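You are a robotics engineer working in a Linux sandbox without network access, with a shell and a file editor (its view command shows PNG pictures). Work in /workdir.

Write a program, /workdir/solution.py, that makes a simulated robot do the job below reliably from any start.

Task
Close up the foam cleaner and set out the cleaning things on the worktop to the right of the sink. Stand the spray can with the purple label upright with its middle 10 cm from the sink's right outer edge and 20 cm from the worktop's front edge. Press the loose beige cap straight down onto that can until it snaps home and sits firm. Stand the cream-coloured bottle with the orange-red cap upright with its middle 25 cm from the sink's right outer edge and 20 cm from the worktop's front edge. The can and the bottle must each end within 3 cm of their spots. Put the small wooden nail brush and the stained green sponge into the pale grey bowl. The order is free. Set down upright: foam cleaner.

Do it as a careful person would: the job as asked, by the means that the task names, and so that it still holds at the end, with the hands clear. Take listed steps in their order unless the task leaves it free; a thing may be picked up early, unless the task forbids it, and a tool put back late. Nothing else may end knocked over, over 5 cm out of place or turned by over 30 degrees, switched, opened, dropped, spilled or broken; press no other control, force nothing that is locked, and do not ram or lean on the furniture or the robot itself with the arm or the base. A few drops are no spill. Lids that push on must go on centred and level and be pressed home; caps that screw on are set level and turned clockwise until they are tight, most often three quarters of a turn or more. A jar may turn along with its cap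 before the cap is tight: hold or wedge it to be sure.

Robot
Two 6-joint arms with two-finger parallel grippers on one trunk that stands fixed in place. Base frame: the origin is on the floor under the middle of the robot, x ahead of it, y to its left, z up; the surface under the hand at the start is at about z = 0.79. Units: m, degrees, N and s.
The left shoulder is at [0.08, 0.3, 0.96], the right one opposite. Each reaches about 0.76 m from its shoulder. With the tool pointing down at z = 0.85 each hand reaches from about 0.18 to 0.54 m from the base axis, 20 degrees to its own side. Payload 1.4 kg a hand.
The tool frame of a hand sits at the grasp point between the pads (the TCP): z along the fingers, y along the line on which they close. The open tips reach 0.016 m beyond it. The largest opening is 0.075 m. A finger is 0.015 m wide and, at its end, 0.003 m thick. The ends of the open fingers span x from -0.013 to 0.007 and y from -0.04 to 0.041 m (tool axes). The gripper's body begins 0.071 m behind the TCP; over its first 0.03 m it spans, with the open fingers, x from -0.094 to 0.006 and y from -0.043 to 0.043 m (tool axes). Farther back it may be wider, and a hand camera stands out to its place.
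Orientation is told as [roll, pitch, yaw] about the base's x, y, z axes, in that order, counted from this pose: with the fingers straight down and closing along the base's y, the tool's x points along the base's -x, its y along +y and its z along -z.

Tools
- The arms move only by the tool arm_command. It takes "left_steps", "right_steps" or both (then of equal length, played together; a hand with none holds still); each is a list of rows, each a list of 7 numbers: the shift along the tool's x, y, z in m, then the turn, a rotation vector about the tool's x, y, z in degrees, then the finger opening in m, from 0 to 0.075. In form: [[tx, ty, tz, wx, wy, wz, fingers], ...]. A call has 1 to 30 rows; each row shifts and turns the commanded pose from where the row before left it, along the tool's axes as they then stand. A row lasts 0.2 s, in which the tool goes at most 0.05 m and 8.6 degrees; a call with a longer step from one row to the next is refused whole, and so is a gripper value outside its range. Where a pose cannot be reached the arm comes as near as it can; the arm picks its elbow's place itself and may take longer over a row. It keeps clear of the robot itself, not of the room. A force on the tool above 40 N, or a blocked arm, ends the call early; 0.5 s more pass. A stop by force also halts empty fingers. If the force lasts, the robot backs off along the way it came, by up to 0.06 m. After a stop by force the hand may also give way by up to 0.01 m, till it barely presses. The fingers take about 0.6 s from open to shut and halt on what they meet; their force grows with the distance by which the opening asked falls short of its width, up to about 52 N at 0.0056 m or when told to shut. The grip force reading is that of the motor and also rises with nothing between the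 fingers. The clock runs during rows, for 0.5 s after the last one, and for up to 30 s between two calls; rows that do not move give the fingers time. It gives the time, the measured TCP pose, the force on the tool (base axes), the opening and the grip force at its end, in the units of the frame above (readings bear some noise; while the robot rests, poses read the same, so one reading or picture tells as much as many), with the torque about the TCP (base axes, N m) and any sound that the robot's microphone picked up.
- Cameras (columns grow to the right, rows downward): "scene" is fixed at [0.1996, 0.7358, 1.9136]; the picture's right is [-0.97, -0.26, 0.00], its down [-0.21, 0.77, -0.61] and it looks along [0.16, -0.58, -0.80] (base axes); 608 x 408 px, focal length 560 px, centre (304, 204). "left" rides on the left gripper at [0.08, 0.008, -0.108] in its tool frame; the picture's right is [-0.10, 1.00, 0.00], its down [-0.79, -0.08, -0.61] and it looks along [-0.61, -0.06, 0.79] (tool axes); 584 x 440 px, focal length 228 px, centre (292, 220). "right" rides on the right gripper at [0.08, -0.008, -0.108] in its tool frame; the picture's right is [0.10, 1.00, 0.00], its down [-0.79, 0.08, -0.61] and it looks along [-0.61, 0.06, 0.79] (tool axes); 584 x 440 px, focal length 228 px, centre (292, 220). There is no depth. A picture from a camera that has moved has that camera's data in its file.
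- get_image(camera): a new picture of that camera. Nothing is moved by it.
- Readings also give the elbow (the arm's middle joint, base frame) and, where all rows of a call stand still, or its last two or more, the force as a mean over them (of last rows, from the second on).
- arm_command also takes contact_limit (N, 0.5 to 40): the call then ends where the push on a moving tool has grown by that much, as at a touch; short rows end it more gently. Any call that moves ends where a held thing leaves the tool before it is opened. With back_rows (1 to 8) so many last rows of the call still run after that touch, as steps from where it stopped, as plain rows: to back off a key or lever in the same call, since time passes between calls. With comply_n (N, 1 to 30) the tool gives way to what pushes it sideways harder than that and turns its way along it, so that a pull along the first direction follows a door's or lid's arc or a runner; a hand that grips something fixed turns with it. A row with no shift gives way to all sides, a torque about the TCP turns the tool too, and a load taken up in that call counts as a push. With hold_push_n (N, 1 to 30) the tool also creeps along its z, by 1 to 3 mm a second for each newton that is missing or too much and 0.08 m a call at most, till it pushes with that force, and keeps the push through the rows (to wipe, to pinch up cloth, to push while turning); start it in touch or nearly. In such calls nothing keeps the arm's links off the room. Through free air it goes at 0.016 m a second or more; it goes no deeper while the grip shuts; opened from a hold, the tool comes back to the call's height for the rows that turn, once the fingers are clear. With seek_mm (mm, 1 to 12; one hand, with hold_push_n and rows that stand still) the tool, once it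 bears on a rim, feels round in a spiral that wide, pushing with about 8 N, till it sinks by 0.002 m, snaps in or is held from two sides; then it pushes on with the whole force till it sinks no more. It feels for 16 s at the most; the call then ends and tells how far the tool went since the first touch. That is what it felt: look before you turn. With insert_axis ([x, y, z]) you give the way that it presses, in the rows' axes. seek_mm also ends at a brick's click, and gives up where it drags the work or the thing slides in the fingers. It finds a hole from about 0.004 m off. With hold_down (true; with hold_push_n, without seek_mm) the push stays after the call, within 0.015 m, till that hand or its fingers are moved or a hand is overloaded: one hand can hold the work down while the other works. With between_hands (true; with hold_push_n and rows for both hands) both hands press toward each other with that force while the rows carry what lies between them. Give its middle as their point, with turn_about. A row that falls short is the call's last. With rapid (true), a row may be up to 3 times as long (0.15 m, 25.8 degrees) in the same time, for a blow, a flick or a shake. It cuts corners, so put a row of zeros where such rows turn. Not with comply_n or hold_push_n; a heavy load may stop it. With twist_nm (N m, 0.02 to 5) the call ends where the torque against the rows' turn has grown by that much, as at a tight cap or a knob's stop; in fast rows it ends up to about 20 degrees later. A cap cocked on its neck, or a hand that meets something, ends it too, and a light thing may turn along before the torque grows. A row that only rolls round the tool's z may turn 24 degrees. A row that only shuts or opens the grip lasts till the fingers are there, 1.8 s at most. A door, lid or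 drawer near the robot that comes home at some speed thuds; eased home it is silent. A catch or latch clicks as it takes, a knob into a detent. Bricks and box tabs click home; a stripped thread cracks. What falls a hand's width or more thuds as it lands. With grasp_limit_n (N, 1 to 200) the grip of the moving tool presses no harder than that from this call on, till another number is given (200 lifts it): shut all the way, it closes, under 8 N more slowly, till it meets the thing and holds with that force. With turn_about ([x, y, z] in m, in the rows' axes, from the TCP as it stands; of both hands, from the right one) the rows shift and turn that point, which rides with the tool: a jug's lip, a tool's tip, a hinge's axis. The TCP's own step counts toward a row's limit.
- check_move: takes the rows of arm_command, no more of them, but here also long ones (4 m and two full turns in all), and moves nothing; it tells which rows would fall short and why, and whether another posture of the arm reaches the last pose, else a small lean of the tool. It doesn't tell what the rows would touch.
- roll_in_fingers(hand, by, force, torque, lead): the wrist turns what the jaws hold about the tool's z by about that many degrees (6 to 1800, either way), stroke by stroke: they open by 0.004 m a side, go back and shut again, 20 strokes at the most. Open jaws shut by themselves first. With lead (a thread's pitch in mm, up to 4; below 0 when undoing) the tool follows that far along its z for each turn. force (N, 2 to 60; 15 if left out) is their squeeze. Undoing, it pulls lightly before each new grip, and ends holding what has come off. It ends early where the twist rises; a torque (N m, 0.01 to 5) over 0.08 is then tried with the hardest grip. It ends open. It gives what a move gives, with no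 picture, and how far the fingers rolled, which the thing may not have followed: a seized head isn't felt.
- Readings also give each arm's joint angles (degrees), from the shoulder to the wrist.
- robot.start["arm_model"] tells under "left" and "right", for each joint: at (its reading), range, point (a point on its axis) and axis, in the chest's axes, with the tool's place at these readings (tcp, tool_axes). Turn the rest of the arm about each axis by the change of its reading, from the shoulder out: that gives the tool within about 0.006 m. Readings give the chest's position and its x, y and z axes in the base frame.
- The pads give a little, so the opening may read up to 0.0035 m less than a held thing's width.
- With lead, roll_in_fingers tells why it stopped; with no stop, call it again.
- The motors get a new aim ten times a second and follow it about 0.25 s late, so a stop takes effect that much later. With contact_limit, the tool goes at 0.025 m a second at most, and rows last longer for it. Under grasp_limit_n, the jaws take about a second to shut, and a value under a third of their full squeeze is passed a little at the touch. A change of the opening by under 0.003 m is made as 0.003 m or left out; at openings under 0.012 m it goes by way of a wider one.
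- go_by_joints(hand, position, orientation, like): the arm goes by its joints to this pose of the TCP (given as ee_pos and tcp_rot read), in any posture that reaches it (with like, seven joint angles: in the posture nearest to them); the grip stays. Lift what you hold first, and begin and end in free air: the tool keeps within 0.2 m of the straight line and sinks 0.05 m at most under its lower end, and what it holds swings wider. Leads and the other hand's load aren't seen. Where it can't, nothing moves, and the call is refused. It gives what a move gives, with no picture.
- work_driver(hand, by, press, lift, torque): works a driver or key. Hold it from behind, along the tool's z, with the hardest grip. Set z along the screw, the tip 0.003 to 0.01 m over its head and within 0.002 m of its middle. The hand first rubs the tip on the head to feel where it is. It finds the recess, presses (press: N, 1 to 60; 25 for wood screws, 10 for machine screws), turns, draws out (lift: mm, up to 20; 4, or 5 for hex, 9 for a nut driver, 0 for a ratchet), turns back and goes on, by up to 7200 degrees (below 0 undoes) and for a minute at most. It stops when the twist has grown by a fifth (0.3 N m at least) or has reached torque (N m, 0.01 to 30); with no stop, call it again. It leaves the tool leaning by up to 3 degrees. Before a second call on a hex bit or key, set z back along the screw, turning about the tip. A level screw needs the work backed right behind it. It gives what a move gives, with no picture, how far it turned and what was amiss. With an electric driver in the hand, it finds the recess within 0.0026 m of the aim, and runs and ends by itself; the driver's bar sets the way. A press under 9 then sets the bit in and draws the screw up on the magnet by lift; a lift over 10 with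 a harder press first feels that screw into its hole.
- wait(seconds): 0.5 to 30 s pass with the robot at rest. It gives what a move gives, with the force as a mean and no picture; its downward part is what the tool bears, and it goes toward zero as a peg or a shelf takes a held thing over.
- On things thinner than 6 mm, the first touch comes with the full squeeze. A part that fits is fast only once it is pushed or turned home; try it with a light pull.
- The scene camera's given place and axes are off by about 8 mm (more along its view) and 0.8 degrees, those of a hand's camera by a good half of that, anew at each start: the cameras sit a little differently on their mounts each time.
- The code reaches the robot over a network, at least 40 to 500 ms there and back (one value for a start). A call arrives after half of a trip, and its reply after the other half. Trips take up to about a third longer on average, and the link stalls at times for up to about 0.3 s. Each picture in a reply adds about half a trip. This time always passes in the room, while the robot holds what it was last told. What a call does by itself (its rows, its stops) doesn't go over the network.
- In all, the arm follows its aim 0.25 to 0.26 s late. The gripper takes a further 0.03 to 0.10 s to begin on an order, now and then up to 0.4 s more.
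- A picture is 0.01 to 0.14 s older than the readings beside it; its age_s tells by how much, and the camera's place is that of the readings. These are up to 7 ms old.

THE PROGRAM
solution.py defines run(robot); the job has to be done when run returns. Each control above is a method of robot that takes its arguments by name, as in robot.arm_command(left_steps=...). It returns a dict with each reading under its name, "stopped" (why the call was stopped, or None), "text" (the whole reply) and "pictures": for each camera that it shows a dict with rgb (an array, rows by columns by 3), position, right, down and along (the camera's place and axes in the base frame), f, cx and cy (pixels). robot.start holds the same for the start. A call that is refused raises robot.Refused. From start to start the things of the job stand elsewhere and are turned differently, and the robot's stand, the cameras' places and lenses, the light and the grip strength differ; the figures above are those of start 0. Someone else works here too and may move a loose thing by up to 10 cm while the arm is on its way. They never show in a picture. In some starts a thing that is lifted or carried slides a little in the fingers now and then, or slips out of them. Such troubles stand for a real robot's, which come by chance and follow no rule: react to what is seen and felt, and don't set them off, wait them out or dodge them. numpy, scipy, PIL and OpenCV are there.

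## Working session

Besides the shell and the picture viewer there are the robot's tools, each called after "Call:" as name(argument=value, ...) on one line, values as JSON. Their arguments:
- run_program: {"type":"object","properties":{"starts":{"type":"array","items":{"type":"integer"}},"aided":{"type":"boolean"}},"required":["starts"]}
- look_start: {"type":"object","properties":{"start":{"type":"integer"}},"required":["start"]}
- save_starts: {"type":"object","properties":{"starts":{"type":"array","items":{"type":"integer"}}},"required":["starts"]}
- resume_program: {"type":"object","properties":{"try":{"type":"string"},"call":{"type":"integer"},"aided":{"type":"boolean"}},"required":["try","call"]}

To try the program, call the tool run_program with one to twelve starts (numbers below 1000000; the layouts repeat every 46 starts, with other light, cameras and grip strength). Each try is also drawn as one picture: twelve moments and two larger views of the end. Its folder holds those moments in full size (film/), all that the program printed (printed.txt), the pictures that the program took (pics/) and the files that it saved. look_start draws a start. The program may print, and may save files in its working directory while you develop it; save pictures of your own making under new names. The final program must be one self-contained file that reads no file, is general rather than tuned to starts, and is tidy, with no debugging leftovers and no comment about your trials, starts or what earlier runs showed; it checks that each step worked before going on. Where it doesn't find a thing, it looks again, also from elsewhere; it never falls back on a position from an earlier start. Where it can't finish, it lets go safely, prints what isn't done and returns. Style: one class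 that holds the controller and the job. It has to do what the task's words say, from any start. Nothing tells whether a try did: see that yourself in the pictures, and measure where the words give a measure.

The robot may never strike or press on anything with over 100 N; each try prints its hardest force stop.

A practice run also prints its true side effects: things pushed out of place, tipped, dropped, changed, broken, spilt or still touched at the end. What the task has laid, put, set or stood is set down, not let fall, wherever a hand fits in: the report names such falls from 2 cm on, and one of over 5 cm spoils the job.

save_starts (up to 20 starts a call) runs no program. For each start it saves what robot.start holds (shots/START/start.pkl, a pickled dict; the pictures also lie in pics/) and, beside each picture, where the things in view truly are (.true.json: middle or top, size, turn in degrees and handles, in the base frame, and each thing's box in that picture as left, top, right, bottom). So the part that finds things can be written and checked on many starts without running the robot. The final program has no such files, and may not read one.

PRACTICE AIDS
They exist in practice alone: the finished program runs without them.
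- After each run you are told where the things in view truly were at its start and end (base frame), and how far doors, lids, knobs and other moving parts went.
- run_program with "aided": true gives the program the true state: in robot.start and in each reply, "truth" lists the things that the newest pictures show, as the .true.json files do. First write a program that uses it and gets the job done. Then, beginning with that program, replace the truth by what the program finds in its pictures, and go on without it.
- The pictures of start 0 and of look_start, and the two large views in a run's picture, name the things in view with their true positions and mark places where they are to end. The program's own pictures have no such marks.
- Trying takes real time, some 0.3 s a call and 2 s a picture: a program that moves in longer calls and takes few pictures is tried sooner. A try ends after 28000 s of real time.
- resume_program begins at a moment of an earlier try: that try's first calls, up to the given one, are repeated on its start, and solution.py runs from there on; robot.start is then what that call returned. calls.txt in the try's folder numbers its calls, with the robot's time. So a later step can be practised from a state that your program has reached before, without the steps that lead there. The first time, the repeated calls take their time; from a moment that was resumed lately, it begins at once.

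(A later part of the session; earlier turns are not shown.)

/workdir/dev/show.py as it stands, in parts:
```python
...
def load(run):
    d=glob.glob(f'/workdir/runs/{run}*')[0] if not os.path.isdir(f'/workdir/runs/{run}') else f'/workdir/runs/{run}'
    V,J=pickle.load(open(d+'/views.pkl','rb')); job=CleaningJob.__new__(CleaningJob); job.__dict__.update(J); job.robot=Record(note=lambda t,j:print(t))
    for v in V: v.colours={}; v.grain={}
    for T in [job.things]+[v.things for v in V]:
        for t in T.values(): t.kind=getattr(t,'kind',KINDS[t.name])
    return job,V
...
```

View /workdir/runs/028_start115/film.png

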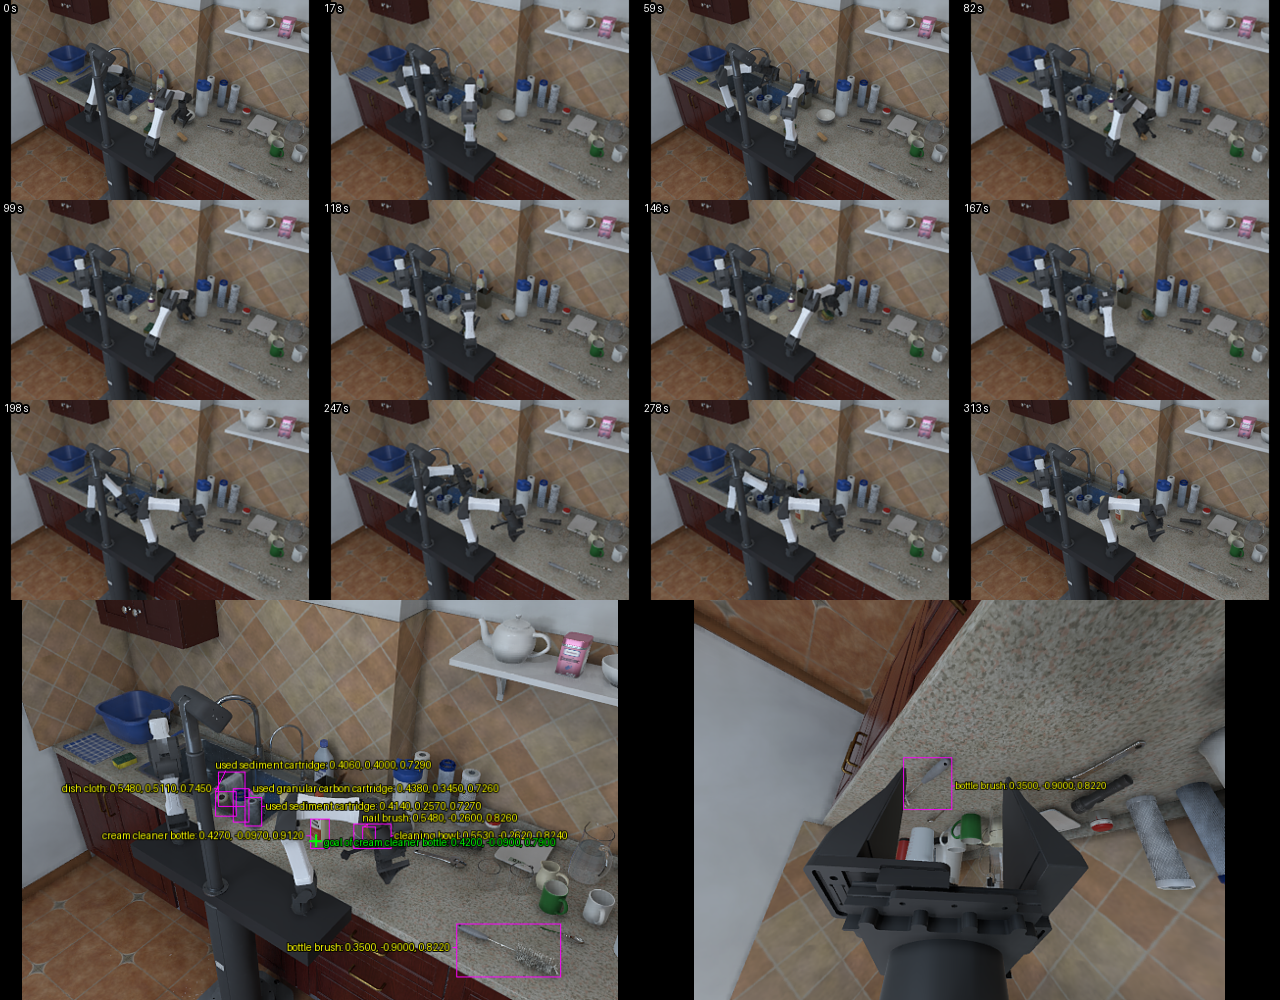

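```bash
cd /workdir; ls runs/028_start115/pics | tail -8; cat runs/028_start115/pics/$(ls runs/028_start115/pics | grep json | tail -1) | head -30; cat > dev/ends.py <<'EOF'
"""ends.py NNN : the last three hand pictures of each try of a batch, middle parts, upright."""
import sys, glob, cv2, numpy as np
rows=[]
for d in sorted(glob.glob('/workdir/runs/%s_start*'%sys.argv[1]), key=lambda d:int(d.split('start')[1])):
    ps=[p for p in sorted(glob.glob(d+'/pics/*.png')) if 'scene' not in p][-3:]
    tiles=[]
    for p in ps:
        im=cv2.imread(p)[::-1,::-1]
        h,w=im.shape[:2]
        tiles.append(cv2.resize(im[h//2-95:h//2+125, w//2-90:w//2+90],(216,264),interpolation=cv2.INTER_CUBIC))
    t=np.hstack(tiles); cv2.putText(t,d.split('start')[1],(3,18),0,0.6,(0,255,255),2); rows.append(t)
while len(rows)%2: rows.append(np.zeros_like(rows[0]))
cv2.imwrite('/workdir/pics/ends_%s.png'%sys.argv[1], np.vstack([np.hstack(rows[i:i+2]) for i in range(0,len(rows),2)]))
EOF
python3 dev/ends.py 028
```

```text
190_left.json
190_left.png
192_left.json
192_left.png
195_left.json
195_left.png
198_right.json
198_right.png
{"position": [0.3565, -0.3329, 0.9652], "right": [-0.3922, 0.9187, -0.0471], "down": [0.0475, 0.0714, 0.9963], "along": [0.9187, 0.3884, -0.0717], "f": 227.5, "cx": 292.0, "cy": 220.0, "age_s": 0.023}
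```

View /workdir/pics/ends_028.png

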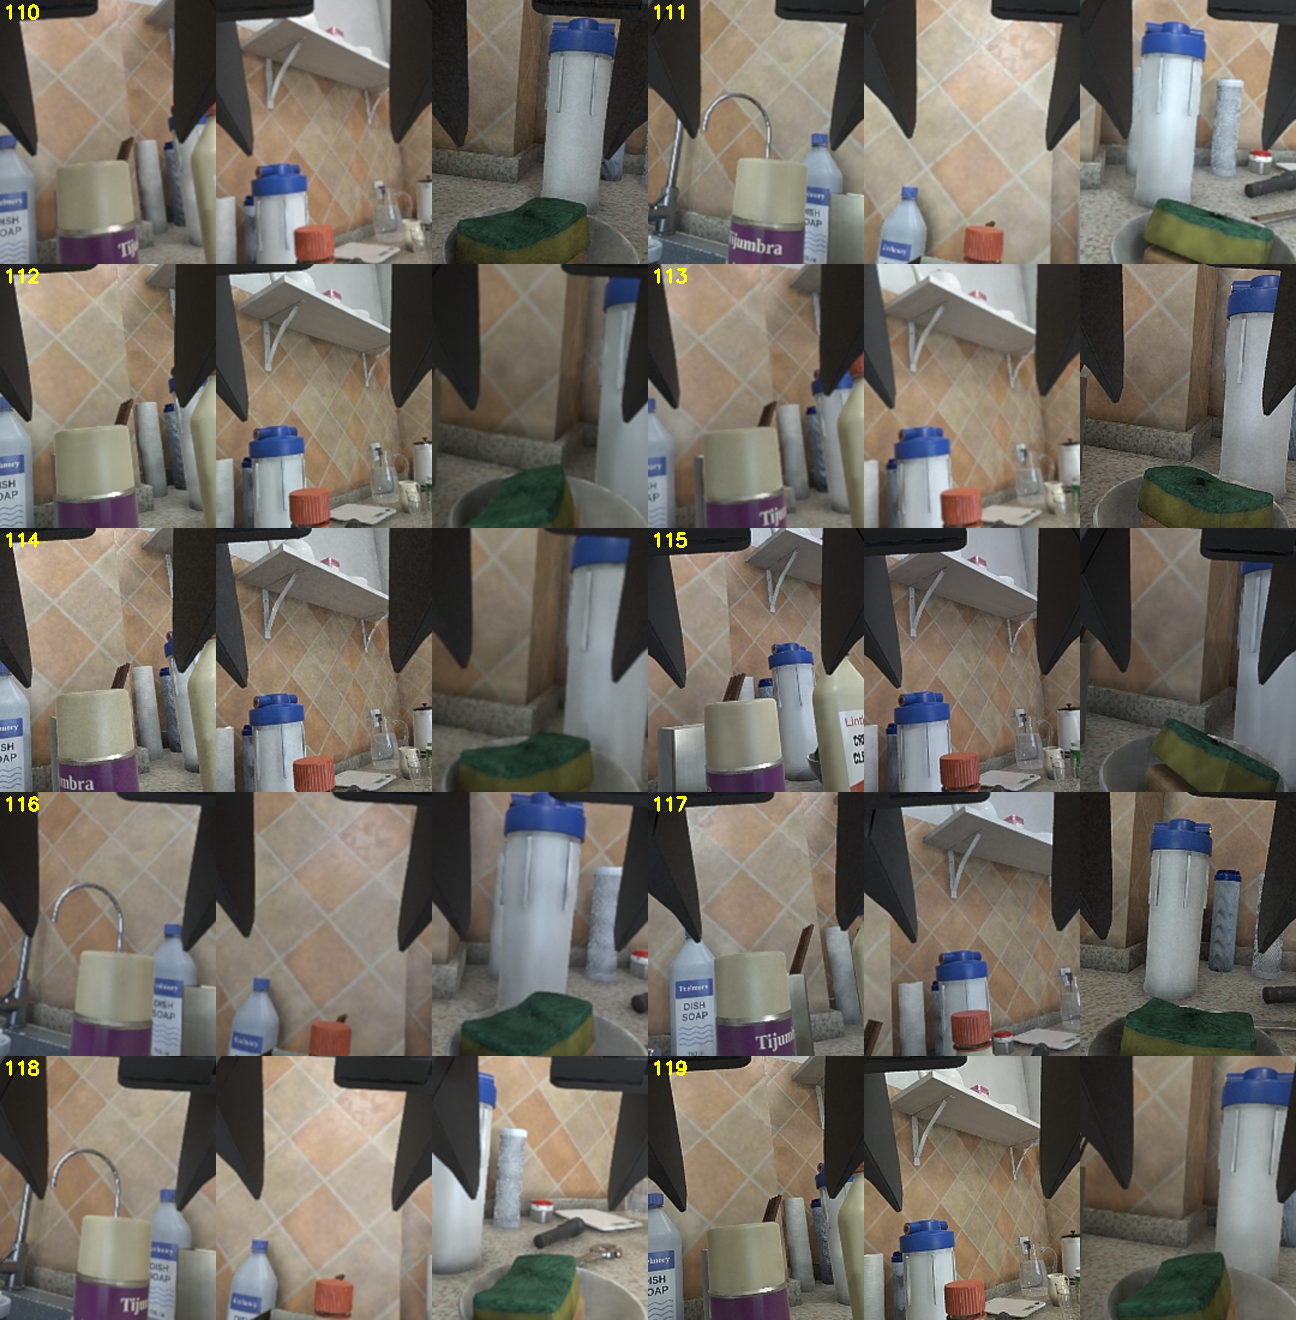

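```bash
cd /workdir; python3 - <<'EOF'
import cv2, numpy as np
a=cv2.imread('start0/pics/000_scene.png'); b=cv2.imread('runs/028_start116/film.png')[600:1000,20:620]
a=cv2.resize(a,None,fx=2,fy=2,interpolation=cv2.INTER_CUBIC); b=cv2.resize(b,(a.shape[1],a.shape[0]),interpolation=cv2.INTER_CUBIC)
cv2.imwrite('pics/goals_a.png',np.vstack([a,b]))
EOF
ls shots/0 shots/0/pics; python3 -c "
import json
t=json.load(open('/workdir/shots/0/pics/000_scene.true.json'))
for k in (t if isinstance(t,list) else t.get('things',t)):
    print(k)
" | cut -c1-330 | head -12
```

```text
shots/0:
pics
start.pkl

shots/0/pics:
000_left.json
000_left.png
000_left.true.json
000_right.json
000_right.png
000_right.true.json
000_scene.json
000_scene.png
000_scene.true.json
{'name': 'foam cleaner can', 'centre': [0.565, -0.026, 0.865], 'size': [0.062, 0.062, 0.15], 'yaw': -12.0, 'tilt': 0, 'foot_top_z': [0.79, 0.94], 'box': [215, 170, 246, 223]}
{'name': 'sink-side worktop', 'top': [0.44, -0.11, 0.79], 'size': [0.3, 0.3], 'yaw': -90.0}
{'name': 'cream cleaner bottle', 'centre': [0.737, -0.011, 0.911], 'size': [0.08, 0.045, 0.243], 'yaw': -98.0, 'tilt': 0, 'foot_top_z': [0.79, 1.033], 'box': [139, 141, 179, 215]}
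{'name': 'nail brush', 'centre': [0.341, -0.374, 0.807], 'size': [0.095, 0.036, 0.034], 'yaw': -62.0, 'tilt': 0, 'foot_top_z': [0.79, 0.824], 'box': [339, 114, 359, 145]}
{'name': 'cleaning bowl', 'centre': [0.608, -0.337, 0.824], 'size': [0.15, 0.148, 0.068], 'yaw': -2.0, 'tilt': 0, 'foot_top_z': [0.79, 0.858], 'box': [226, 90, 280, 134]}
{'name': 'old scouring sponge', 'centre': [0.35, -0.2, 0.808], 'corners': [[0.4, -0.222, 0.793], [0.393, -0.162, 0.792], [0.298, -0.178, 0.792], [0.309, -0.236, 0.793]], 'top_z': 0.827, 'box': [312, 161, 352, 190]}
{'name': 'used sediment cartridge', 'centre': [0.456, 0.3, 0.729], 'size': [0.06, 0.058, 0.254], 'yaw': -89.0, 'tilt': 20, 'foot_top_z': [0.598, 0.861], 'box': [208, 317, 265, 386]}
{'name': 'used granular carbon cartridge', 'centre': [0.488, 0.245, 0.726], 'size': [0.069, 0.069, 0.252], 'yaw': -90.0, 'tilt': 0, 'foot_top_z': [0.6, 0.852], 'box': [213, 321, 226, 351]}
{'name': 'used sediment cartridge', 'centre': [0.464, 0.157, 0.727], 'size': [0.062, 0.06, 0.254], 'yaw': -90.0, 'tilt': 0, 'foot_top_z': [0.6, 0.854], 'box': [241, 276, 266, 324]}
{'name': 'used carbon block cartridge', 'centre': [0.527, 0.185, 0.725], 'size': [0.07, 0.07, 0.25], 'yaw': -80.0, 'tilt': 0, 'foot_top_z': [0.6, 0.85]}
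{'name': 'dish cloth', 'centre': [0.598, 0.411, 0.745], 'corners': [[0.657, 0.399, 0.749], [0.653, 0.445, 0.754], [0.54, 0.448, 0.755], [0.542, 0.392, 0.657]], 'top_z': 0.798, 'own_corners': [[0.54, 0.448, 0.755], [0.653, 0.445, 0.754], [0.654, 0.4, 0.657], [0.542, 0.392, 0.657]], 'lies_open': 0.25, 'box': [118, 361, 181, 406]}
{'name': 'foam can cap', 'centre': [0.35, -0.03, 0.813], 'size': [0.061, 0.061, 0.046], 'yaw': -90.0, 'tilt': 0, 'foot_top_z': [0.79, 0.836], 'box': [305, 210, 327, 229]}
```

View /workdir/pics/goals_a.png

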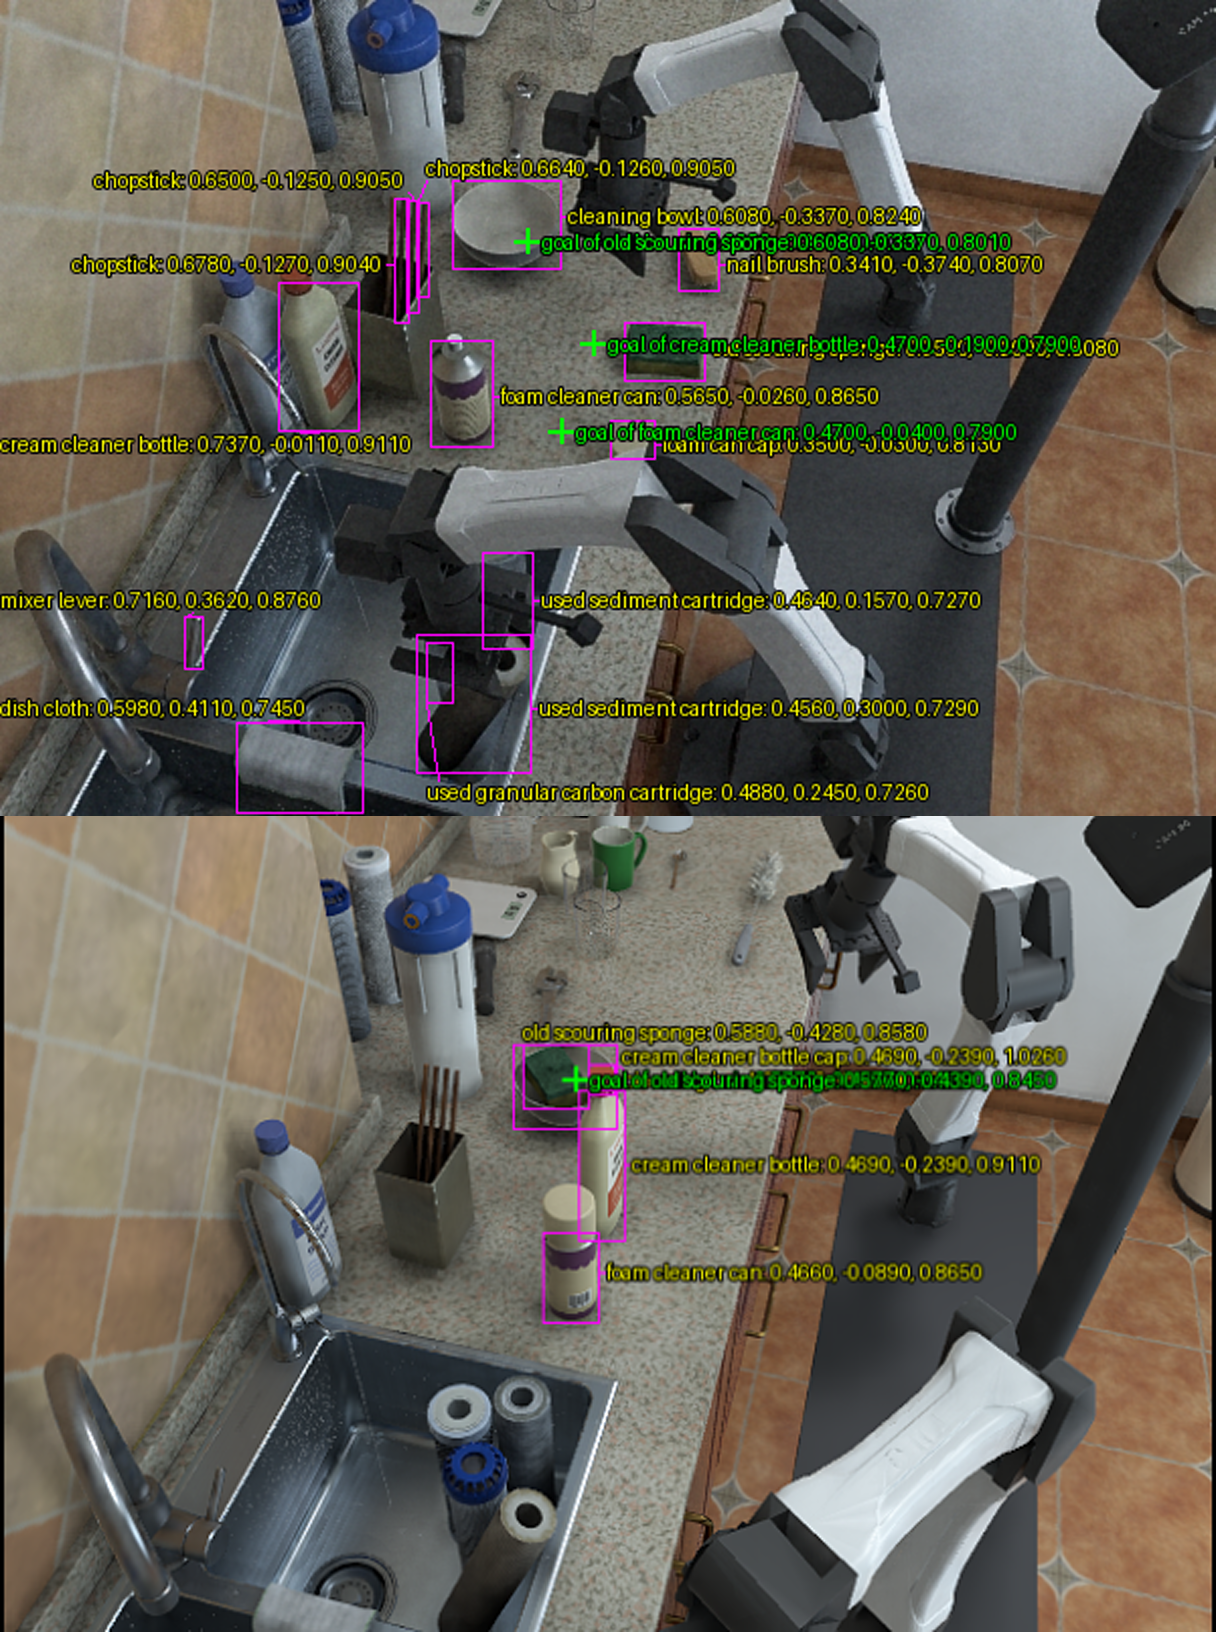

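Call:
run_program(starts=[120,121,122,123,124,125,126,127,128,129])

```text
start 120: the program ran to its end; ended at 306 s after 171 calls; force stops 0; side effects: none; picture: runs/029_start120/film.png
truly, at the start (base frame, m): foam cleaner can middle [0.628, -0.045, 0.865], turned 72.0 degrees; sink-side worktop top [0.44, -0.16, 0.79], turned -90.0 degrees; cream cleaner bottle middle [0.737, -0.061, 0.911], turned -98.0 degrees; nail brush middle [0.315, -0.506, 0.807], turned -171.0 degrees; cleaning bowl middle [0.475, -0.53, 0.824], turned -81.0 degrees; old scouring sponge middle [0.35, -0.25, 0.808]; used sediment cartridge middle [0.456, 0.25, 0.729], turned -89.0 degrees; used granular carbon cartridge middle [0.488, 0.195, 0.726], turned -90.0 degrees; foam can cap middle [0.35, -0.08, 0.813], turned -90.0 degrees; dish cloth middle [0.598, 0.361, 0.745], its own corners [[0.54, 0.398, 0.755], [0.653, 0.395, 0.754], [0.654, 0.35, 0.657], [0.542, 0.342, 0.657]], 25% lying open; used sediment cartridge middle [0.464, 0.107, 0.727], turned -90.0 degrees; used carbon block cartridge middle [0.527, 0.135, 0.725], turned -80.0 degrees; chopstick middle [0.65, -0.175, 0.905], turned -90.0 degrees; chopstick middle [0.664, -0.176, 0.905], turned -90.0 degrees; chopstick middle [0.678, -0.177, 0.904], turned -90.0 degrees; chopstick holder middle [0.674, -0.149, 0.865], turned -94.0 degrees
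truly, at the end (base frame, m): foam cleaner can middle [0.473, -0.091, 0.865], turned 89.0 degrees; cream cleaner bottle middle [0.473, -0.242, 0.911], turned -94.0 degrees; nail brush middle [0.477, -0.539, 0.826], turned -170.0 degrees; cleaning bowl middle [0.475, -0.53, 0.824], turned -81.0 degrees; old scouring sponge middle [0.472, -0.516, 0.857]; cream cleaner bottle cap middle [0.473, -0.242, 1.026], turned -94.0 degrees
truly, parts that move: foam can button slides from 0 (shut) to 3 (open) mm: -0 at the start, -0 to -0 on the way, -0 at the end; mixer lever turns from 0 (shut) to 28 (open) degrees: 0 at the start, 0 to 0 on the way, 0 at the end; mixer spout turns from 0 (shut) to 80 (open) degrees: 0 at the start, 0 to 0 on the way, 0 at the end; top drawer slides from 0 (shut) to 400 (open) mm: 0 at the start, 0 to 0 on the way, 0 at the end; middle drawer slides from 0 (shut) to 400 (open) mm: 0 at the start, 0 to 0 on the way, 0 at the end; tank cupboard door turns from 0 (shut) to 110 (open) degrees: 0 at the start, 0 to 0 on the way, 0 at the end; drinking tap lever turns from 0 (shut) to 90 (open) degrees: 90 at the start, 90 to 90 on the way, 90 at the end

start 121: the program ran to its end; ended at 682 s after 269 calls; force stops 0; side effects: cream cleaner tipped; cream cleaner/cap is still touched; picture: runs/029_start121/film.png
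truly, at the start (base frame, m): foam cleaner can middle [0.591, 0.106, 0.865], turned -80.0 degrees; cream cleaner bottle middle [0.687, 0.089, 0.911], turned -98.0 degrees; nail brush middle [0.335, -0.245, 0.807], turned -25.0 degrees; cleaning bowl middle [0.465, -0.437, 0.824], turned 106.0 degrees; old scouring sponge middle [0.3, -0.1, 0.808]; used sediment cartridge middle [0.414, 0.257, 0.727], turned -90.0 degrees; used granular carbon cartridge middle [0.438, 0.345, 0.726], turned -90.0 degrees; used carbon block cartridge middle [0.477, 0.285, 0.725], turned -80.0 degrees; used sediment cartridge middle [0.406, 0.4, 0.729], turned -89.0 degrees; foam can cap middle [0.3, 0.07, 0.813], turned -90.0 degrees; foam can button middle [0.591, 0.106, 0.951], slid to -0.0 (shut 0.0, open 0.003); dish cloth middle [0.548, 0.511, 0.745], its own corners [[0.49, 0.548, 0.755], [0.603, 0.545, 0.754], [0.604, 0.5, 0.657], [0.492, 0.492, 0.657]], 25% lying open; pre-filter housing middle [0.72, -0.31, 0.928], turned -90.0 degrees; drinking tap lever middle [0.701, 0.193, 0.829], turned to 90.0 degrees (shut 0.0, open 90.0); mixer heat knob middle [0.665, 0.496, 0.846], turned to -0.0 degrees (shut 0.0, open 96.0); chopstick middle [0.6, -0.025, 0.905], turned -90.0 degrees
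truly, at the end (base frame, m): foam cleaner can middle [0.423, 0.06, 0.865], turned -112.0 degrees; sink-side worktop top [0.39, -0.01, 0.79], turned -90.0 degrees; cream cleaner bottle middle [0.266, -0.066, 0.842], turned -100.0 degrees; nail brush middle [0.461, -0.445, 0.826], turned -29.0 degrees; cleaning bowl middle [0.465, -0.437, 0.824], turned 106.0 degrees; old scouring sponge middle [0.472, -0.424, 0.859]; used sediment cartridge middle [0.406, 0.4, 0.729], turned -89.0 degrees; used granular carbon cartridge middle [0.438, 0.345, 0.726], turned -90.0 degrees; dish cloth middle [0.548, 0.511, 0.745], its own corners [[0.49, 0.548, 0.755], [0.603, 0.545, 0.754], [0.604, 0.5, 0.657], [0.492, 0.492, 0.657]], 25% lying open; bottle brush middle [0.35, -0.9, 0.822], turned -90.0 degrees
truly, parts that move: foam can button slides from 0 (shut) to 3 (open) mm: -0 at the start, -0 to -0 on the way, -0 at the end; drinking tap lever turns from 0 (shut) to 90 (open) degrees: 90 at the start, 90 to 90 on the way, 90 at the end; mixer heat knob turns from 0 (shut) to 96 (open) degrees: -0 at the start, -0 to -0 on the way, -0 at the end; top drawer slides from 0 (shut) to 400 (open) mm: 0 at the start, 0 to 0 on the way, 0 at the end; mixer lever turns from 0 (shut) to 28 (open) degrees: 0 at the start, 0 to 0 on the way, 0 at the end
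A try to stand the bottle on its spot has failed: the bottle was not found.
A try to stand the bottle on its spot has failed: the bottle was not found.
A try to stand the bottle on its spot has failed: the bottle was not found.
A try to stand the bottle on its spot has failed: the bottle was not found.
A try to stand the bottle on its spot has failed: the bottle was not found.
A try to stand the bottle on its spot has failed: the bottle was not found.
Not done: stand the bottle on its spot.

start 122: the program ran to its end; ended at 370 s after 163 calls; force stops 0; side effects: none; picture: runs/029_start122/film.png
truly, at the start (base frame, m): foam cleaner can middle [0.658, -0.037, 0.865], turned 1.0 degrees; sink-side worktop top [0.44, -0.16, 0.79], turned -90.0 degrees; cream cleaner bottle middle [0.737, -0.061, 0.911], turned -98.0 degrees; nail brush middle [0.331, -0.386, 0.807], turned -141.0 degrees; cleaning bowl middle [0.543, -0.427, 0.824], turned 61.0 degrees; old scouring sponge middle [0.35, -0.25, 0.808]; used sediment cartridge middle [0.456, 0.25, 0.729], turned -89.0 degrees; used granular carbon cartridge middle [0.488, 0.195, 0.726], turned -90.0 degrees; foam can cap middle [0.35, -0.08, 0.813], turned -90.0 degrees; dish cloth middle [0.598, 0.361, 0.745], its own corners [[0.54, 0.398, 0.755], [0.653, 0.395, 0.754], [0.654, 0.35, 0.657], [0.542, 0.342, 0.657]], 25% lying open; used sediment cartridge middle [0.464, 0.107, 0.727], turned -90.0 degrees; used carbon block cartridge middle [0.527, 0.135, 0.725], turned -80.0 degrees; chopstick middle [0.65, -0.175, 0.905], turned -90.0 degrees; chopstick middle [0.664, -0.176, 0.905], turned -90.0 degrees; chopstick middle [0.678, -0.177, 0.904], turned -90.0 degrees; chopstick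 holder middle [0.674, -0.149, 0.865], turned -94.0 degrees
truly, at the end (base frame, m): foam cleaner can middle [0.469, -0.089, 0.865], turned -35.0 degrees; sink-side worktop top [0.44, -0.16, 0.79], turned -90.0 degrees; cream cleaner bottle middle [0.471, -0.239, 0.912], turned -101.0 degrees; nail brush middle [0.547, -0.435, 0.826], turned -149.0 degrees; cleaning bowl middle [0.543, -0.427, 0.824], turned 61.0 degrees; old scouring sponge middle [0.535, -0.413, 0.856]; cream cleaner bottle cap middle [0.471, -0.239, 1.027], turned -101.0 degrees
truly, parts that move: foam can button slides from 0 (shut) to 3 (open) mm: -0 at the start, -0 to -0 on the way, -0 at the end; mixer spout turns from 0 (shut) to 80 (open) degrees: 0 at the start, 0 to 0 on the way, 0 at the end; top drawer slides from 0 (shut) to 400 (open) mm: 0 at the start, 0 to 0 on the way, 0 at the end; tank cupboard door turns from 0 (shut) to 110 (open) degrees: 0 at the start, 0 to 0 on the way, 0 at the end; drinking tap lever turns from 0 (shut) to 90 (open) degrees: 90 at the start, 90 to 90 on the way, 90 at the end

start 123: the program ran to its end; ended at 347 s after 189 calls; force stops 0; side effects: none; picture: runs/029_start123/film.png
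truly, at the start (base frame, m): foam cleaner can middle [0.579, 0.009, 0.865], turned 89.0 degrees; sink-side worktop top [0.44, -0.06, 0.79], turned -90.0 degrees; cream cleaner bottle middle [0.737, 0.039, 0.911], turned -98.0 degrees; nail brush middle [0.417, -0.351, 0.807], turned 92.0 degrees; cleaning bowl middle [0.605, -0.356, 0.824], turned 102.0 degrees; old scouring sponge middle [0.35, -0.15, 0.808]; used sediment cartridge middle [0.456, 0.35, 0.729], turned -89.0 degrees; used granular carbon cartridge middle [0.488, 0.295, 0.726], turned -90.0 degrees; used sediment cartridge middle [0.464, 0.207, 0.727], turned -90.0 degrees; used carbon block cartridge middle [0.527, 0.235, 0.725], turned -80.0 degrees; dish cloth middle [0.598, 0.461, 0.745], its own corners [[0.54, 0.498, 0.755], [0.653, 0.495, 0.754], [0.654, 0.45, 0.657], [0.542, 0.442, 0.657]], 25% lying open; foam can cap middle [0.35, 0.02, 0.813], turned -90.0 degrees; mixer lever middle [0.716, 0.412, 0.876], turned to 0.0 degrees (shut 0.0, open 28.0); chopstick middle [0.65, -0.075, 0.905], turned -90.0 degrees; used filter membrane middle [0.587, 0.425, 0.622], turned -90.0 degrees; mixer heat knob middle [0.715, 0.446, 0.846], turned to -0.0 degrees (shut 0.0, open 96.0)
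truly, at the end (base frame, m): foam cleaner can middle [0.466, 0.007, 0.865], turned 100.0 degrees; sink-side worktop top [0.44, -0.06, 0.79], turned -90.0 degrees; cream cleaner bottle middle [0.47, -0.138, 0.911], turned -112.0 degrees; nail brush middle [0.6, -0.363, 0.826], turned 153.0 degrees; cleaning bowl middle [0.604, -0.357, 0.824], turned 105.0 degrees; old scouring sponge middle [0.609, -0.345, 0.857]; used sediment cartridge middle [0.456, 0.35, 0.729], turned -89.0 degrees
truly, parts that move: mixer lever turns from 0 (shut) to 28 (open) degrees: 0 at the start, 0 to 0 on the way, 0 at the end; mixer heat knob turns from 0 (shut) to 96 (open) degrees: -0 at the start, -0 to -0 on the way, -0 at the end; top drawer slides from 0 (shut) to 400 (open) mm: 0 at the start, 0 to 0 on the way, 0 at the end; foam can button slides from 0 (shut) to 3 (open) mm: -0 at the start, -0 to -0 on the way, -0 at the end; drinking tap lever turns from 0 (shut) to 90 (open) degrees: 90 at the start, 90 to 90 on the way, 90 at the end
A try to stand the bottle on its spot has failed: stopped in row 9 (left hand): the held thing left the tool.

start 124: the program ran to its end; ended at 289 s after 166 calls; force stops 0; side effects: none; picture: runs/029_start124/film.png
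truly, at the start (base frame, m): foam cleaner can middle [0.518, -0.052, 0.865], turned -150.0 degrees; sink-side worktop top [0.39, -0.16, 0.79], turned -90.0 degrees; cream cleaner bottle middle [0.687, -0.061, 0.911], turned -98.0 degrees; nail brush middle [0.341, -0.465, 0.807], turned -34.0 degrees; cleaning bowl middle [0.558, -0.465, 0.824], turned -164.0 degrees; old scouring sponge middle [0.3, -0.25, 0.808]; used sediment cartridge middle [0.406, 0.25, 0.729], turned -89.0 degrees; used granular carbon cartridge middle [0.438, 0.195, 0.726], turned -90.0 degrees; dish cloth middle [0.548, 0.361, 0.745], its own corners [[0.49, 0.398, 0.755], [0.603, 0.395, 0.754], [0.604, 0.35, 0.657], [0.492, 0.342, 0.657]], 25% lying open; chopstick middle [0.6, -0.175, 0.905], turned -90.0 degrees; used carbon block cartridge middle [0.477, 0.135, 0.725], turned -80.0 degrees; chopstick middle [0.614, -0.176, 0.905], turned -90.0 degrees; foam can cap middle [0.3, -0.08, 0.813], turned -90.0 degrees; used sediment cartridge middle [0.414, 0.107, 0.727], turned -90.0 degrees; chopstick middle [0.628, -0.177, 0.904], turned -90.0 degrees; chopstick middle [0.641, -0.177, 0.904], turned -90.0 degrees
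truly, at the end (base frame, m): foam cleaner can middle [0.424, -0.093, 0.865], turned -148.0 degrees; cream cleaner bottle middle [0.428, -0.248, 0.911], turned -99.0 degrees; nail brush middle [0.553, -0.473, 0.826], turned -29.0 degrees; cleaning bowl middle [0.558, -0.465, 0.824], turned -164.0 degrees; old scouring sponge middle [0.564, -0.452, 0.856]; cream cleaner bottle cap middle [0.428, -0.248, 1.026], turned -99.0 degrees
truly, parts that move: foam can button slides from 0 (shut) to 3 (open) mm: -0 at the start, -0 to -0 on the way, -0 at the end; mixer spout turns from 0 (shut) to 80 (open) degrees: 0 at the start, 0 to 0 on the way, 0 at the end; mixer lever turns from 0 (shut) to 28 (open) degrees: 0 at the start, 0 to 0 on the way, 0 at the end; top drawer slides from 0 (shut) to 400 (open) mm: 0 at the start, 0 to 0 on the way, 0 at the end; tank cupboard door turns from 0 (shut) to 110 (open) degrees: 0 at the start, 0 to 0 on the way, 0 at the end; drinking tap lever turns from 0 (shut) to 90 (open) degrees: 90 at the start, 90 to 90 on the way, 90 at the end

start 125: the program ran to its end; ended at 342 s after 170 calls; force stops 0; side effects: none; picture: runs/029_start125/film.png
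truly, at the start (base frame, m): foam cleaner can middle [0.569, 0.123, 0.865], turned -58.0 degrees; sink-side worktop top [0.44, 0.04, 0.79], turned -90.0 degrees; cream cleaner bottle middle [0.737, 0.139, 0.911], turned -98.0 degrees; nail brush middle [0.317, -0.206, 0.807], turned -53.0 degrees; cleaning bowl middle [0.493, -0.289, 0.824], turned 158.0 degrees; old scouring sponge middle [0.35, -0.05, 0.808]; used sediment cartridge middle [0.464, 0.307, 0.727], turned -90.0 degrees; foam can cap middle [0.35, 0.12, 0.813], turned -90.0 degrees; used granular carbon cartridge middle [0.488, 0.395, 0.726], turned -90.0 degrees; used carbon block cartridge middle [0.527, 0.335, 0.725], turned -80.0 degrees; used sediment cartridge middle [0.456, 0.45, 0.729], turned -89.0 degrees; foam can button middle [0.569, 0.123, 0.951], slid to -0.0 (shut 0.0, open 0.003); dish cloth middle [0.598, 0.561, 0.745], its own corners [[0.54, 0.598, 0.755], [0.653, 0.595, 0.754], [0.654, 0.55, 0.657], [0.542, 0.542, 0.657]], 25% lying open; adjustable spanner middle [0.68, -0.48, 0.798], turned -78.0 degrees; drinking tap lever middle [0.751, 0.243, 0.829], turned to 90.0 degrees (shut 0.0, open 90.0); chopstick holder middle [0.674, 0.051, 0.865], turned -94.0 degrees
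truly, at the end (base frame, m): foam cleaner can middle [0.469, 0.116, 0.865], turned -59.0 degrees; cream cleaner bottle middle [0.468, -0.032, 0.911], turned -101.0 degrees; nail brush middle [0.487, -0.291, 0.826], turned -50.0 degrees; cleaning bowl middle [0.493, -0.289, 0.824], turned 158.0 degrees; old scouring sponge middle [0.504, -0.279, 0.858]; bottle brush middle [0.4, -0.85, 0.822], turned -90.0 degrees
truly, parts that move: foam can button slides from 0 (shut) to 3 (open) mm: -0 at the start, -0 to -0 on the way, -0 at the end; drinking tap lever turns from 0 (shut) to 90 (open) degrees: 90 at the start, 90 to 90 on the way, 90 at the end; top drawer slides from 0 (shut) to 400 (open) mm: 0 at the start, 0 to 0 on the way, 0 at the end; tank cupboard door turns from 0 (shut) to 110 (open) degrees: 0 at the start, 0 to 0 on the way, 0 at the end; mixer lever turns from 0 (shut) to 28 (open) degrees: 0 at the start, 0 to 0 on the way, 0 at the end

start 126: the program ran to its end; ended at 312 s after 170 calls; force stops 0; side effects: none; picture: runs/029_start126/film.png
truly, at the start (base frame, m): foam cleaner can middle [0.517, -0.137, 0.865], turned 100.0 degrees; sink-side worktop top [0.39, -0.16, 0.79], turned -90.0 degrees; cream cleaner bottle middle [0.687, -0.061, 0.911], turned -98.0 degrees; nail brush middle [0.348, -0.44, 0.807], turned -143.0 degrees; cleaning bowl middle [0.563, -0.389, 0.824], turned 10.0 degrees; old scouring sponge middle [0.3, -0.25, 0.808]; used sediment cartridge middle [0.406, 0.25, 0.729], turned -89.0 degrees; used granular carbon cartridge middle [0.438, 0.195, 0.726], turned -90.0 degrees; foam can button middle [0.517, -0.137, 0.951], slid to -0.0 (shut 0.0, open 0.003); dish cloth middle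 [0.548, 0.361, 0.745], its own corners [[0.49, 0.398, 0.755], [0.603, 0.395, 0.754], [0.604, 0.35, 0.657], [0.492, 0.342, 0.657]], 25% lying open; chopstick middle [0.6, -0.175, 0.905], turned -90.0 degrees; foam can cap middle [0.3, -0.08, 0.813], turned -90.0 degrees; chopstick middle [0.614, -0.176, 0.905], turned -90.0 degrees; used carbon block cartridge middle [0.477, 0.135, 0.725], turned -80.0 degrees; used sediment cartridge middle [0.414, 0.107, 0.727], turned -90.0 degrees; chopstick middle [0.628, -0.177, 0.904], turned -90.0 degrees
truly, at the end (base frame, m): foam cleaner can middle [0.422, -0.092, 0.865], turned 121.0 degrees; cream cleaner bottle middle [0.423, -0.244, 0.911], turned -103.0 degrees; nail brush middle [0.562, -0.397, 0.826], turned 170.0 degrees; cleaning bowl middle [0.563, -0.389, 0.824], turned 10.0 degrees; old scouring sponge middle [0.565, -0.373, 0.861]; cream cleaner bottle cap middle [0.423, -0.244, 1.026], turned -103.0 degrees
truly, parts that move: foam can button slides from 0 (shut) to 3 (open) mm: -0 at the start, -0 to -0 on the way, -0 at the end; mixer spout turns from 0 (shut) to 80 (open) degrees: 0 at the start, 0 to 0 on the way, 0 at the end; mixer lever turns from 0 (shut) to 28 (open) degrees: 0 at the start, 0 to 0 on the way, 0 at the end; tank cupboard door turns from 0 (shut) to 110 (open) degrees: 0 at the start, 0 to 0 on the way, 0 at the end; drinking tap lever turns from 0 (shut) to 90 (open) degrees: 90 at the start, 90 to 90 on the way, 90 at the end

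start 127: the program ran to its end; ended at 326 s after 170 calls; force stops 0; side effects: none; picture: runs/029_start127/film.png
truly, at the start (base frame, m): foam cleaner can middle [0.601, 0.114, 0.865], turned -112.0 degrees; sink-side worktop top [0.39, -0.01, 0.79], turned -90.0 degrees; cream cleaner bottle middle [0.687, 0.089, 0.911], turned -98.0 degrees; nail brush middle [0.314, -0.221, 0.807], turned -53.0 degrees; cleaning bowl middle [0.526, -0.241, 0.824], turned 85.0 degrees; old scouring sponge middle [0.3, -0.1, 0.808]; used sediment cartridge middle [0.414, 0.257, 0.727], turned -90.0 degrees; used granular carbon cartridge middle [0.438, 0.345, 0.726], turned -90.0 degrees; used carbon block cartridge middle [0.477, 0.285, 0.725], turned -80.0 degrees; used sediment cartridge middle [0.406, 0.4, 0.729], turned -89.0 degrees; foam can cap middle [0.3, 0.07, 0.813], turned -90.0 degrees; foam can button middle [0.601, 0.114, 0.951], slid to -0.0 (shut 0.0, open 0.003); dish cloth middle [0.548, 0.511, 0.745], its own corners [[0.49, 0.548, 0.755], [0.603, 0.545, 0.754], [0.604, 0.5, 0.657], [0.492, 0.492, 0.657]], 25% lying open; mixer lever middle [0.666, 0.462, 0.876], turned to 0.0 degrees (shut 0.0, open 28.0); pre-filter housing middle [0.72, -0.31, 0.928], turned -90.0 degrees; mixer heat knob middle [0.665, 0.496, 0.846], turned to -0.0 degrees (shut 0.0, open 96.0)
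truly, at the end (base frame, m): foam cleaner can middle [0.422, 0.061, 0.865], turned -140.0 degrees; cream cleaner bottle middle [0.423, -0.091, 0.912], turned -101.0 degrees; nail brush middle [0.52, -0.245, 0.826], turned -48.0 degrees; cleaning bowl middle [0.526, -0.241, 0.824], turned 85.0 degrees; old scouring sponge middle [0.537, -0.231, 0.859]; bottle brush middle [0.35, -0.9, 0.822], turned -90.0 degrees
truly, parts that move: foam can button slides from 0 (shut) to 3 (open) mm: -0 at the start, -0 to -0 on the way, -0 at the end; mixer lever turns from 0 (shut) to 28 (open) degrees: 0 at the start, 0 to 0 on the way, 0 at the end; mixer heat knob turns from 0 (shut) to 96 (open) degrees: -0 at the start, -0 to -0 on the way, -0 at the end; top drawer slides from 0 (shut) to 400 (open) mm: 0 at the start, 0 to 0 on the way, 0 at the end; drinking tap lever turns from 0 (shut) to 90 (open) degrees: 90 at the start, 90 to 90 on the way, 90 at the end; tank cupboard door turns from 0 (shut) to 110 (open) degrees: 0 at the start, 0 to 0 on the way, 0 at the end

start 128: the program ran to its end; ended at 359 s after 195 calls; force stops 0; side effects: none; picture: runs/029_start128/film.png
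truly, at the start (base frame, m): foam cleaner can middle [0.566, -0.101, 0.865], turned -156.0 degrees; sink-side worktop top [0.44, -0.16, 0.79], turned -90.0 degrees; cream cleaner bottle middle [0.737, -0.061, 0.911], turned -98.0 degrees; nail brush middle [0.309, -0.49, 0.807], turned -50.0 degrees; cleaning bowl middle [0.559, -0.404, 0.824], turned 41.0 degrees; old scouring sponge middle [0.35, -0.25, 0.808]; used sediment cartridge middle [0.456, 0.25, 0.729], turned -89.0 degrees; used granular carbon cartridge middle [0.488, 0.195, 0.726], turned -90.0 degrees; foam can cap middle [0.35, -0.08, 0.813], turned -90.0 degrees; dish cloth middle [0.598, 0.361, 0.745], its own corners [[0.54, 0.398, 0.755], [0.653, 0.395, 0.754], [0.654, 0.35, 0.657], [0.542, 0.342, 0.657]], 25% lying open; used sediment cartridge middle [0.464, 0.107, 0.727], turned -90.0 degrees; used carbon block cartridge middle [0.527, 0.135, 0.725], turned -80.0 degrees; foam can button middle [0.566, -0.101, 0.951], slid to -0.0 (shut 0.0, open 0.003); chopstick middle [0.65, -0.175, 0.905], turned -90.0 degrees; chopstick middle [0.664, -0.176, 0.905], turned -90.0 degrees; chopstick middle [0.678, -0.177, 0.904], turned -90.0 degrees
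truly, at the end (base frame, m): foam cleaner can middle [0.473, -0.102, 0.865], turned -154.0 degrees; cream cleaner bottle middle [0.471, -0.24, 0.911], turned -99.0 degrees; nail brush middle [0.554, -0.405, 0.825], turned -48.0 degrees; cleaning bowl middle [0.559, -0.404, 0.824], turned 41.0 degrees; old scouring sponge middle [0.568, -0.395, 0.857]; cream cleaner bottle cap middle [0.471, -0.24, 1.026], turned -99.0 degrees
truly, parts that move: foam can button slides from 0 (shut) to 3 (open) mm: -0 at the start, -0 to -0 on the way, -0 at the end; mixer lever turns from 0 (shut) to 28 (open) degrees: 0 at the start, 0 to 0 on the way, 0 at the end; mixer spout turns from 0 (shut) to 80 (open) degrees: 0 at the start, 0 to 0 on the way, 0 at the end; top drawer slides from 0 (shut) to 400 (open) mm: 0 at the start, 0 to 0 on the way, 0 at the end; drinking tap lever turns from 0 (shut) to 90 (open) degrees: 90 at the start, 90 to 90 on the way, 90 at the end
A try to stand the bottle on its spot has failed: stopped in row 11 (right hand): the held thing left the tool.

start 129: the program ran to its end; ended at 384 s after 172 calls; force stops 0; side effects: none; picture: runs/029_start129/film.png
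truly, at the start (base frame, m): foam cleaner can middle [0.595, 0.024, 0.865], turned -99.0 degrees; sink-side worktop top [0.44, -0.11, 0.79], turned -90.0 degrees; cream cleaner bottle middle [0.737, -0.011, 0.911], turned -98.0 degrees; nail brush middle [0.324, -0.419, 0.807], turned -61.0 degrees; cleaning bowl middle [0.495, -0.472, 0.824], turned 144.0 degrees; old scouring sponge middle [0.35, -0.2, 0.808]; used sediment cartridge middle [0.456, 0.3, 0.729], turned -89.0 degrees; used granular carbon cartridge middle [0.488, 0.245, 0.726], turned -90.0 degrees; used sediment cartridge middle [0.464, 0.157, 0.727], turned -90.0 degrees; used carbon block cartridge middle [0.527, 0.185, 0.725], turned -80.0 degrees; dish cloth middle [0.598, 0.411, 0.745], its own corners [[0.54, 0.448, 0.755], [0.653, 0.445, 0.754], [0.654, 0.4, 0.657], [0.542, 0.392, 0.657]], 25% lying open; foam can cap middle [0.35, -0.03, 0.813], turned -90.0 degrees; chopstick middle [0.65, -0.125, 0.905], turned -90.0 degrees; chopstick middle [0.664, -0.126, 0.905], turned -90.0 degrees; chopstick middle [0.678, -0.127, 0.904], turned -90.0 degrees; used filter membrane middle [0.587, 0.375, 0.622], turned -90.0 degrees
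truly, at the end (base frame, m): foam cleaner can middle [0.467, -0.042, 0.865], turned -95.0 degrees; cream cleaner bottle middle [0.471, -0.202, 0.911], turned -111.0 degrees; nail brush middle [0.49, -0.475, 0.826], turned -59.0 degrees; cleaning bowl middle [0.495, -0.472, 0.824], turned 144.0 degrees; old scouring sponge middle [0.508, -0.464, 0.857]; cream cleaner bottle cap middle [0.471, -0.202, 1.026], turned -111.0 degrees
truly, parts that move: foam can button slides from 0 (shut) to 3 (open) mm: -0 at the start, -0 to -0 on the way, -0 at the end; top drawer slides from 0 (shut) to 400 (open) mm: 0 at the start, 0 to 0 on the way, 0 at the end; tank cupboard door turns from 0 (shut) to 110 (open) degrees: 0 at the start, 0 to 0 on the way, 0 at the end; drinking tap lever turns from 0 (shut) to 90 (open) degrees: 90 at the start, 90 to 90 on the way, 90 at the end
```

```bash
cd /workdir; grep -n -B30 -A8 -m1 TROUBLE runs/029_start121/notes.txt | grep -v -E 'locate' | cut -c1-170; echo; for s in 123 128; do grep -B7 -A4 -m1 TROUBLE runs/029_start$s/notes.txt | grep -v -E 'locate'| cut -c1-170; echo; done
```

```text
163-160|46   lower 5.00 16.10 [-1.0, 2.0, 4.6]
164-162|46 release bottle [ 432.8 -104.4  807.8] 1.79
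166-166|47 recheck bottle [11.7 -4.7  0. ] 0.23 0.00 0.61
167-167|48 search bottle [ 269. -211.  790.] -126.33 0.00 0.23 0.16 0.46 0.62
168-167|48 travel left [ 428.9   -1.6 1103. ] room [83.8 53.3 53.3]
170-169|49 search bottle [ 521. -702.  790.] -76.52 0.00 0.23 0.28 0.16 0.80
171-169|49 travel left [ 210.  520. 1030.] room [53.2 46.9 46.9]
172-170|49 travel right [ 394.6 -199.9 1103. ] room [48.5 46.3 46.3]
174-172|50 search bottle [ 521. -702.  790.] -76.52 0.00 0.23 0.28 0.16 0.80
175-172|50 travel right [ 620.6 -163.2  984.5] room [46. 40. 40.]
177-174|51 search bottle [ 246.1 -181.5  790. ] 123.99 0.00 0.23 0.13 0.48 0.53
178-174|51 travel right [ 210. -520. 1030.] room [40. 40. 48.]
179-175|51 travel left [502.9 188.5 944.5] room [46.9 26.6 26.6]
181-177|52 search bottle [ 525. -630.  790.] -124.27 0.00 0.23 0.30 0.28 0.90
182-177|52 travel left [ 210.  520. 1030.] room [26.6 26.6 46.9]
183-178|52 travel right [252.8 -82.  911. ] room [48.  24.4 24.4]
185-180|53 search bottle [250. 234. 790.] 143.23 0.00 0.23 0.14 0.23 0.46
186-180|53 travel right [ 376.8 -324.6  911. ] room [24.2 23.3 23.3]
188-182|54 search bottle [270. 247. 790.] 82.28 0.00 0.23 0.25 0.27 0.76
189-182|54 travel right [ 210. -520. 1030.] room [23.1 23.1 48.4]
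190-183|54 travel left [640.8  91.5 991. ] room [46.9 44.2 44.2]
192-185|55 search bottle [270. 247. 790.] 82.28 0.00 0.23 0.25 0.27 0.76
193:185|55 TROUBLE the bottle was not found
194-187|57 search bottle [ 262. -201.  790.] 107.86 0.00 0.23 0.25 0.87 1.01
195-187|57 travel left [ 241.6 -100.2 1103. ] room [44.2 44.2 99. ]
197-189|58 search bottle [ 249.  -177.8  790. ] 101.00 0.00 0.23 0.21 0.44 0.73
198-189|58 travel left [527.3 109.2 954.8] room [99.  30.7 33.2]
200-191|59 search bottle [ 430.7 -556.   790. ] -90.34 0.00 0.23 0.14 0.00 0.37
201-191|59 travel left [ 210.  520. 1030.] room [33.2 33.  46.8]

147|47 recheck bottle [ 0.  -3.5  0. ] 0.37 0.22 1.06
148|47   settle [-0.4 -0.5  0.7  0.1  0.2  0.1]
149|47 gripped bottle 30.20 41.20
150|47   lifted [ -0.4   0.9 -14.6] [-5.5, 1.3, -5.3]
151|48 held bottle 30.20 [-4.7  3.7 -0.9] 16.07 0.27 slid [-4.3  3.4 -0.8] 2.34 16.64 0.27
151|48 travel left [ 473.6 -140.4 1033.2] room [ 6.6  6.6 39. ]
154|48 TROUBLE stopped in row 9 (left hand): the held thing left the tool
154|48 release bottle [711.5  83.  862.6] 8.89
157|49 search bottle [713.  72. 790.] -110.67 0.00 0.23 0.37 0.66 1.24
157|49 travel left [ 613.6   98.2 1103. ] room [16.3 16.3 50.3]

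151|44 recheck bottle [-1.  0.  0.] 0.35 0.39 1.07
152|44   settle [ 1.2  0.7 -1.  -0.2  0.1  0. ]
153|44 gripped bottle 30.40 40.80
154|44   lifted [  0.5  -0.7 -17.1] [10.9, 5.6, -5.1]
155|45 held bottle 30.40 [3.2 0.6 1.9] 11.84 0.19 slid [-0.1  0.   5.8] 3.13 12.40 0.21
155|45 travel right [ 470. -245. 1032.] room [ 3.7  3.7 39. ]
158|45 TROUBLE stopped in row 11 (right hand): the held thing left the tool
158|45 release bottle [678.   -3.6 892.8] 9.76
161|46 search bottle [681. -33. 790.] -99.30 0.00 0.23 0.39 0.75 1.34
161|46 travel right [ 583.7  -66.1 1103. ] room [29.9 29.9 55. ]
```

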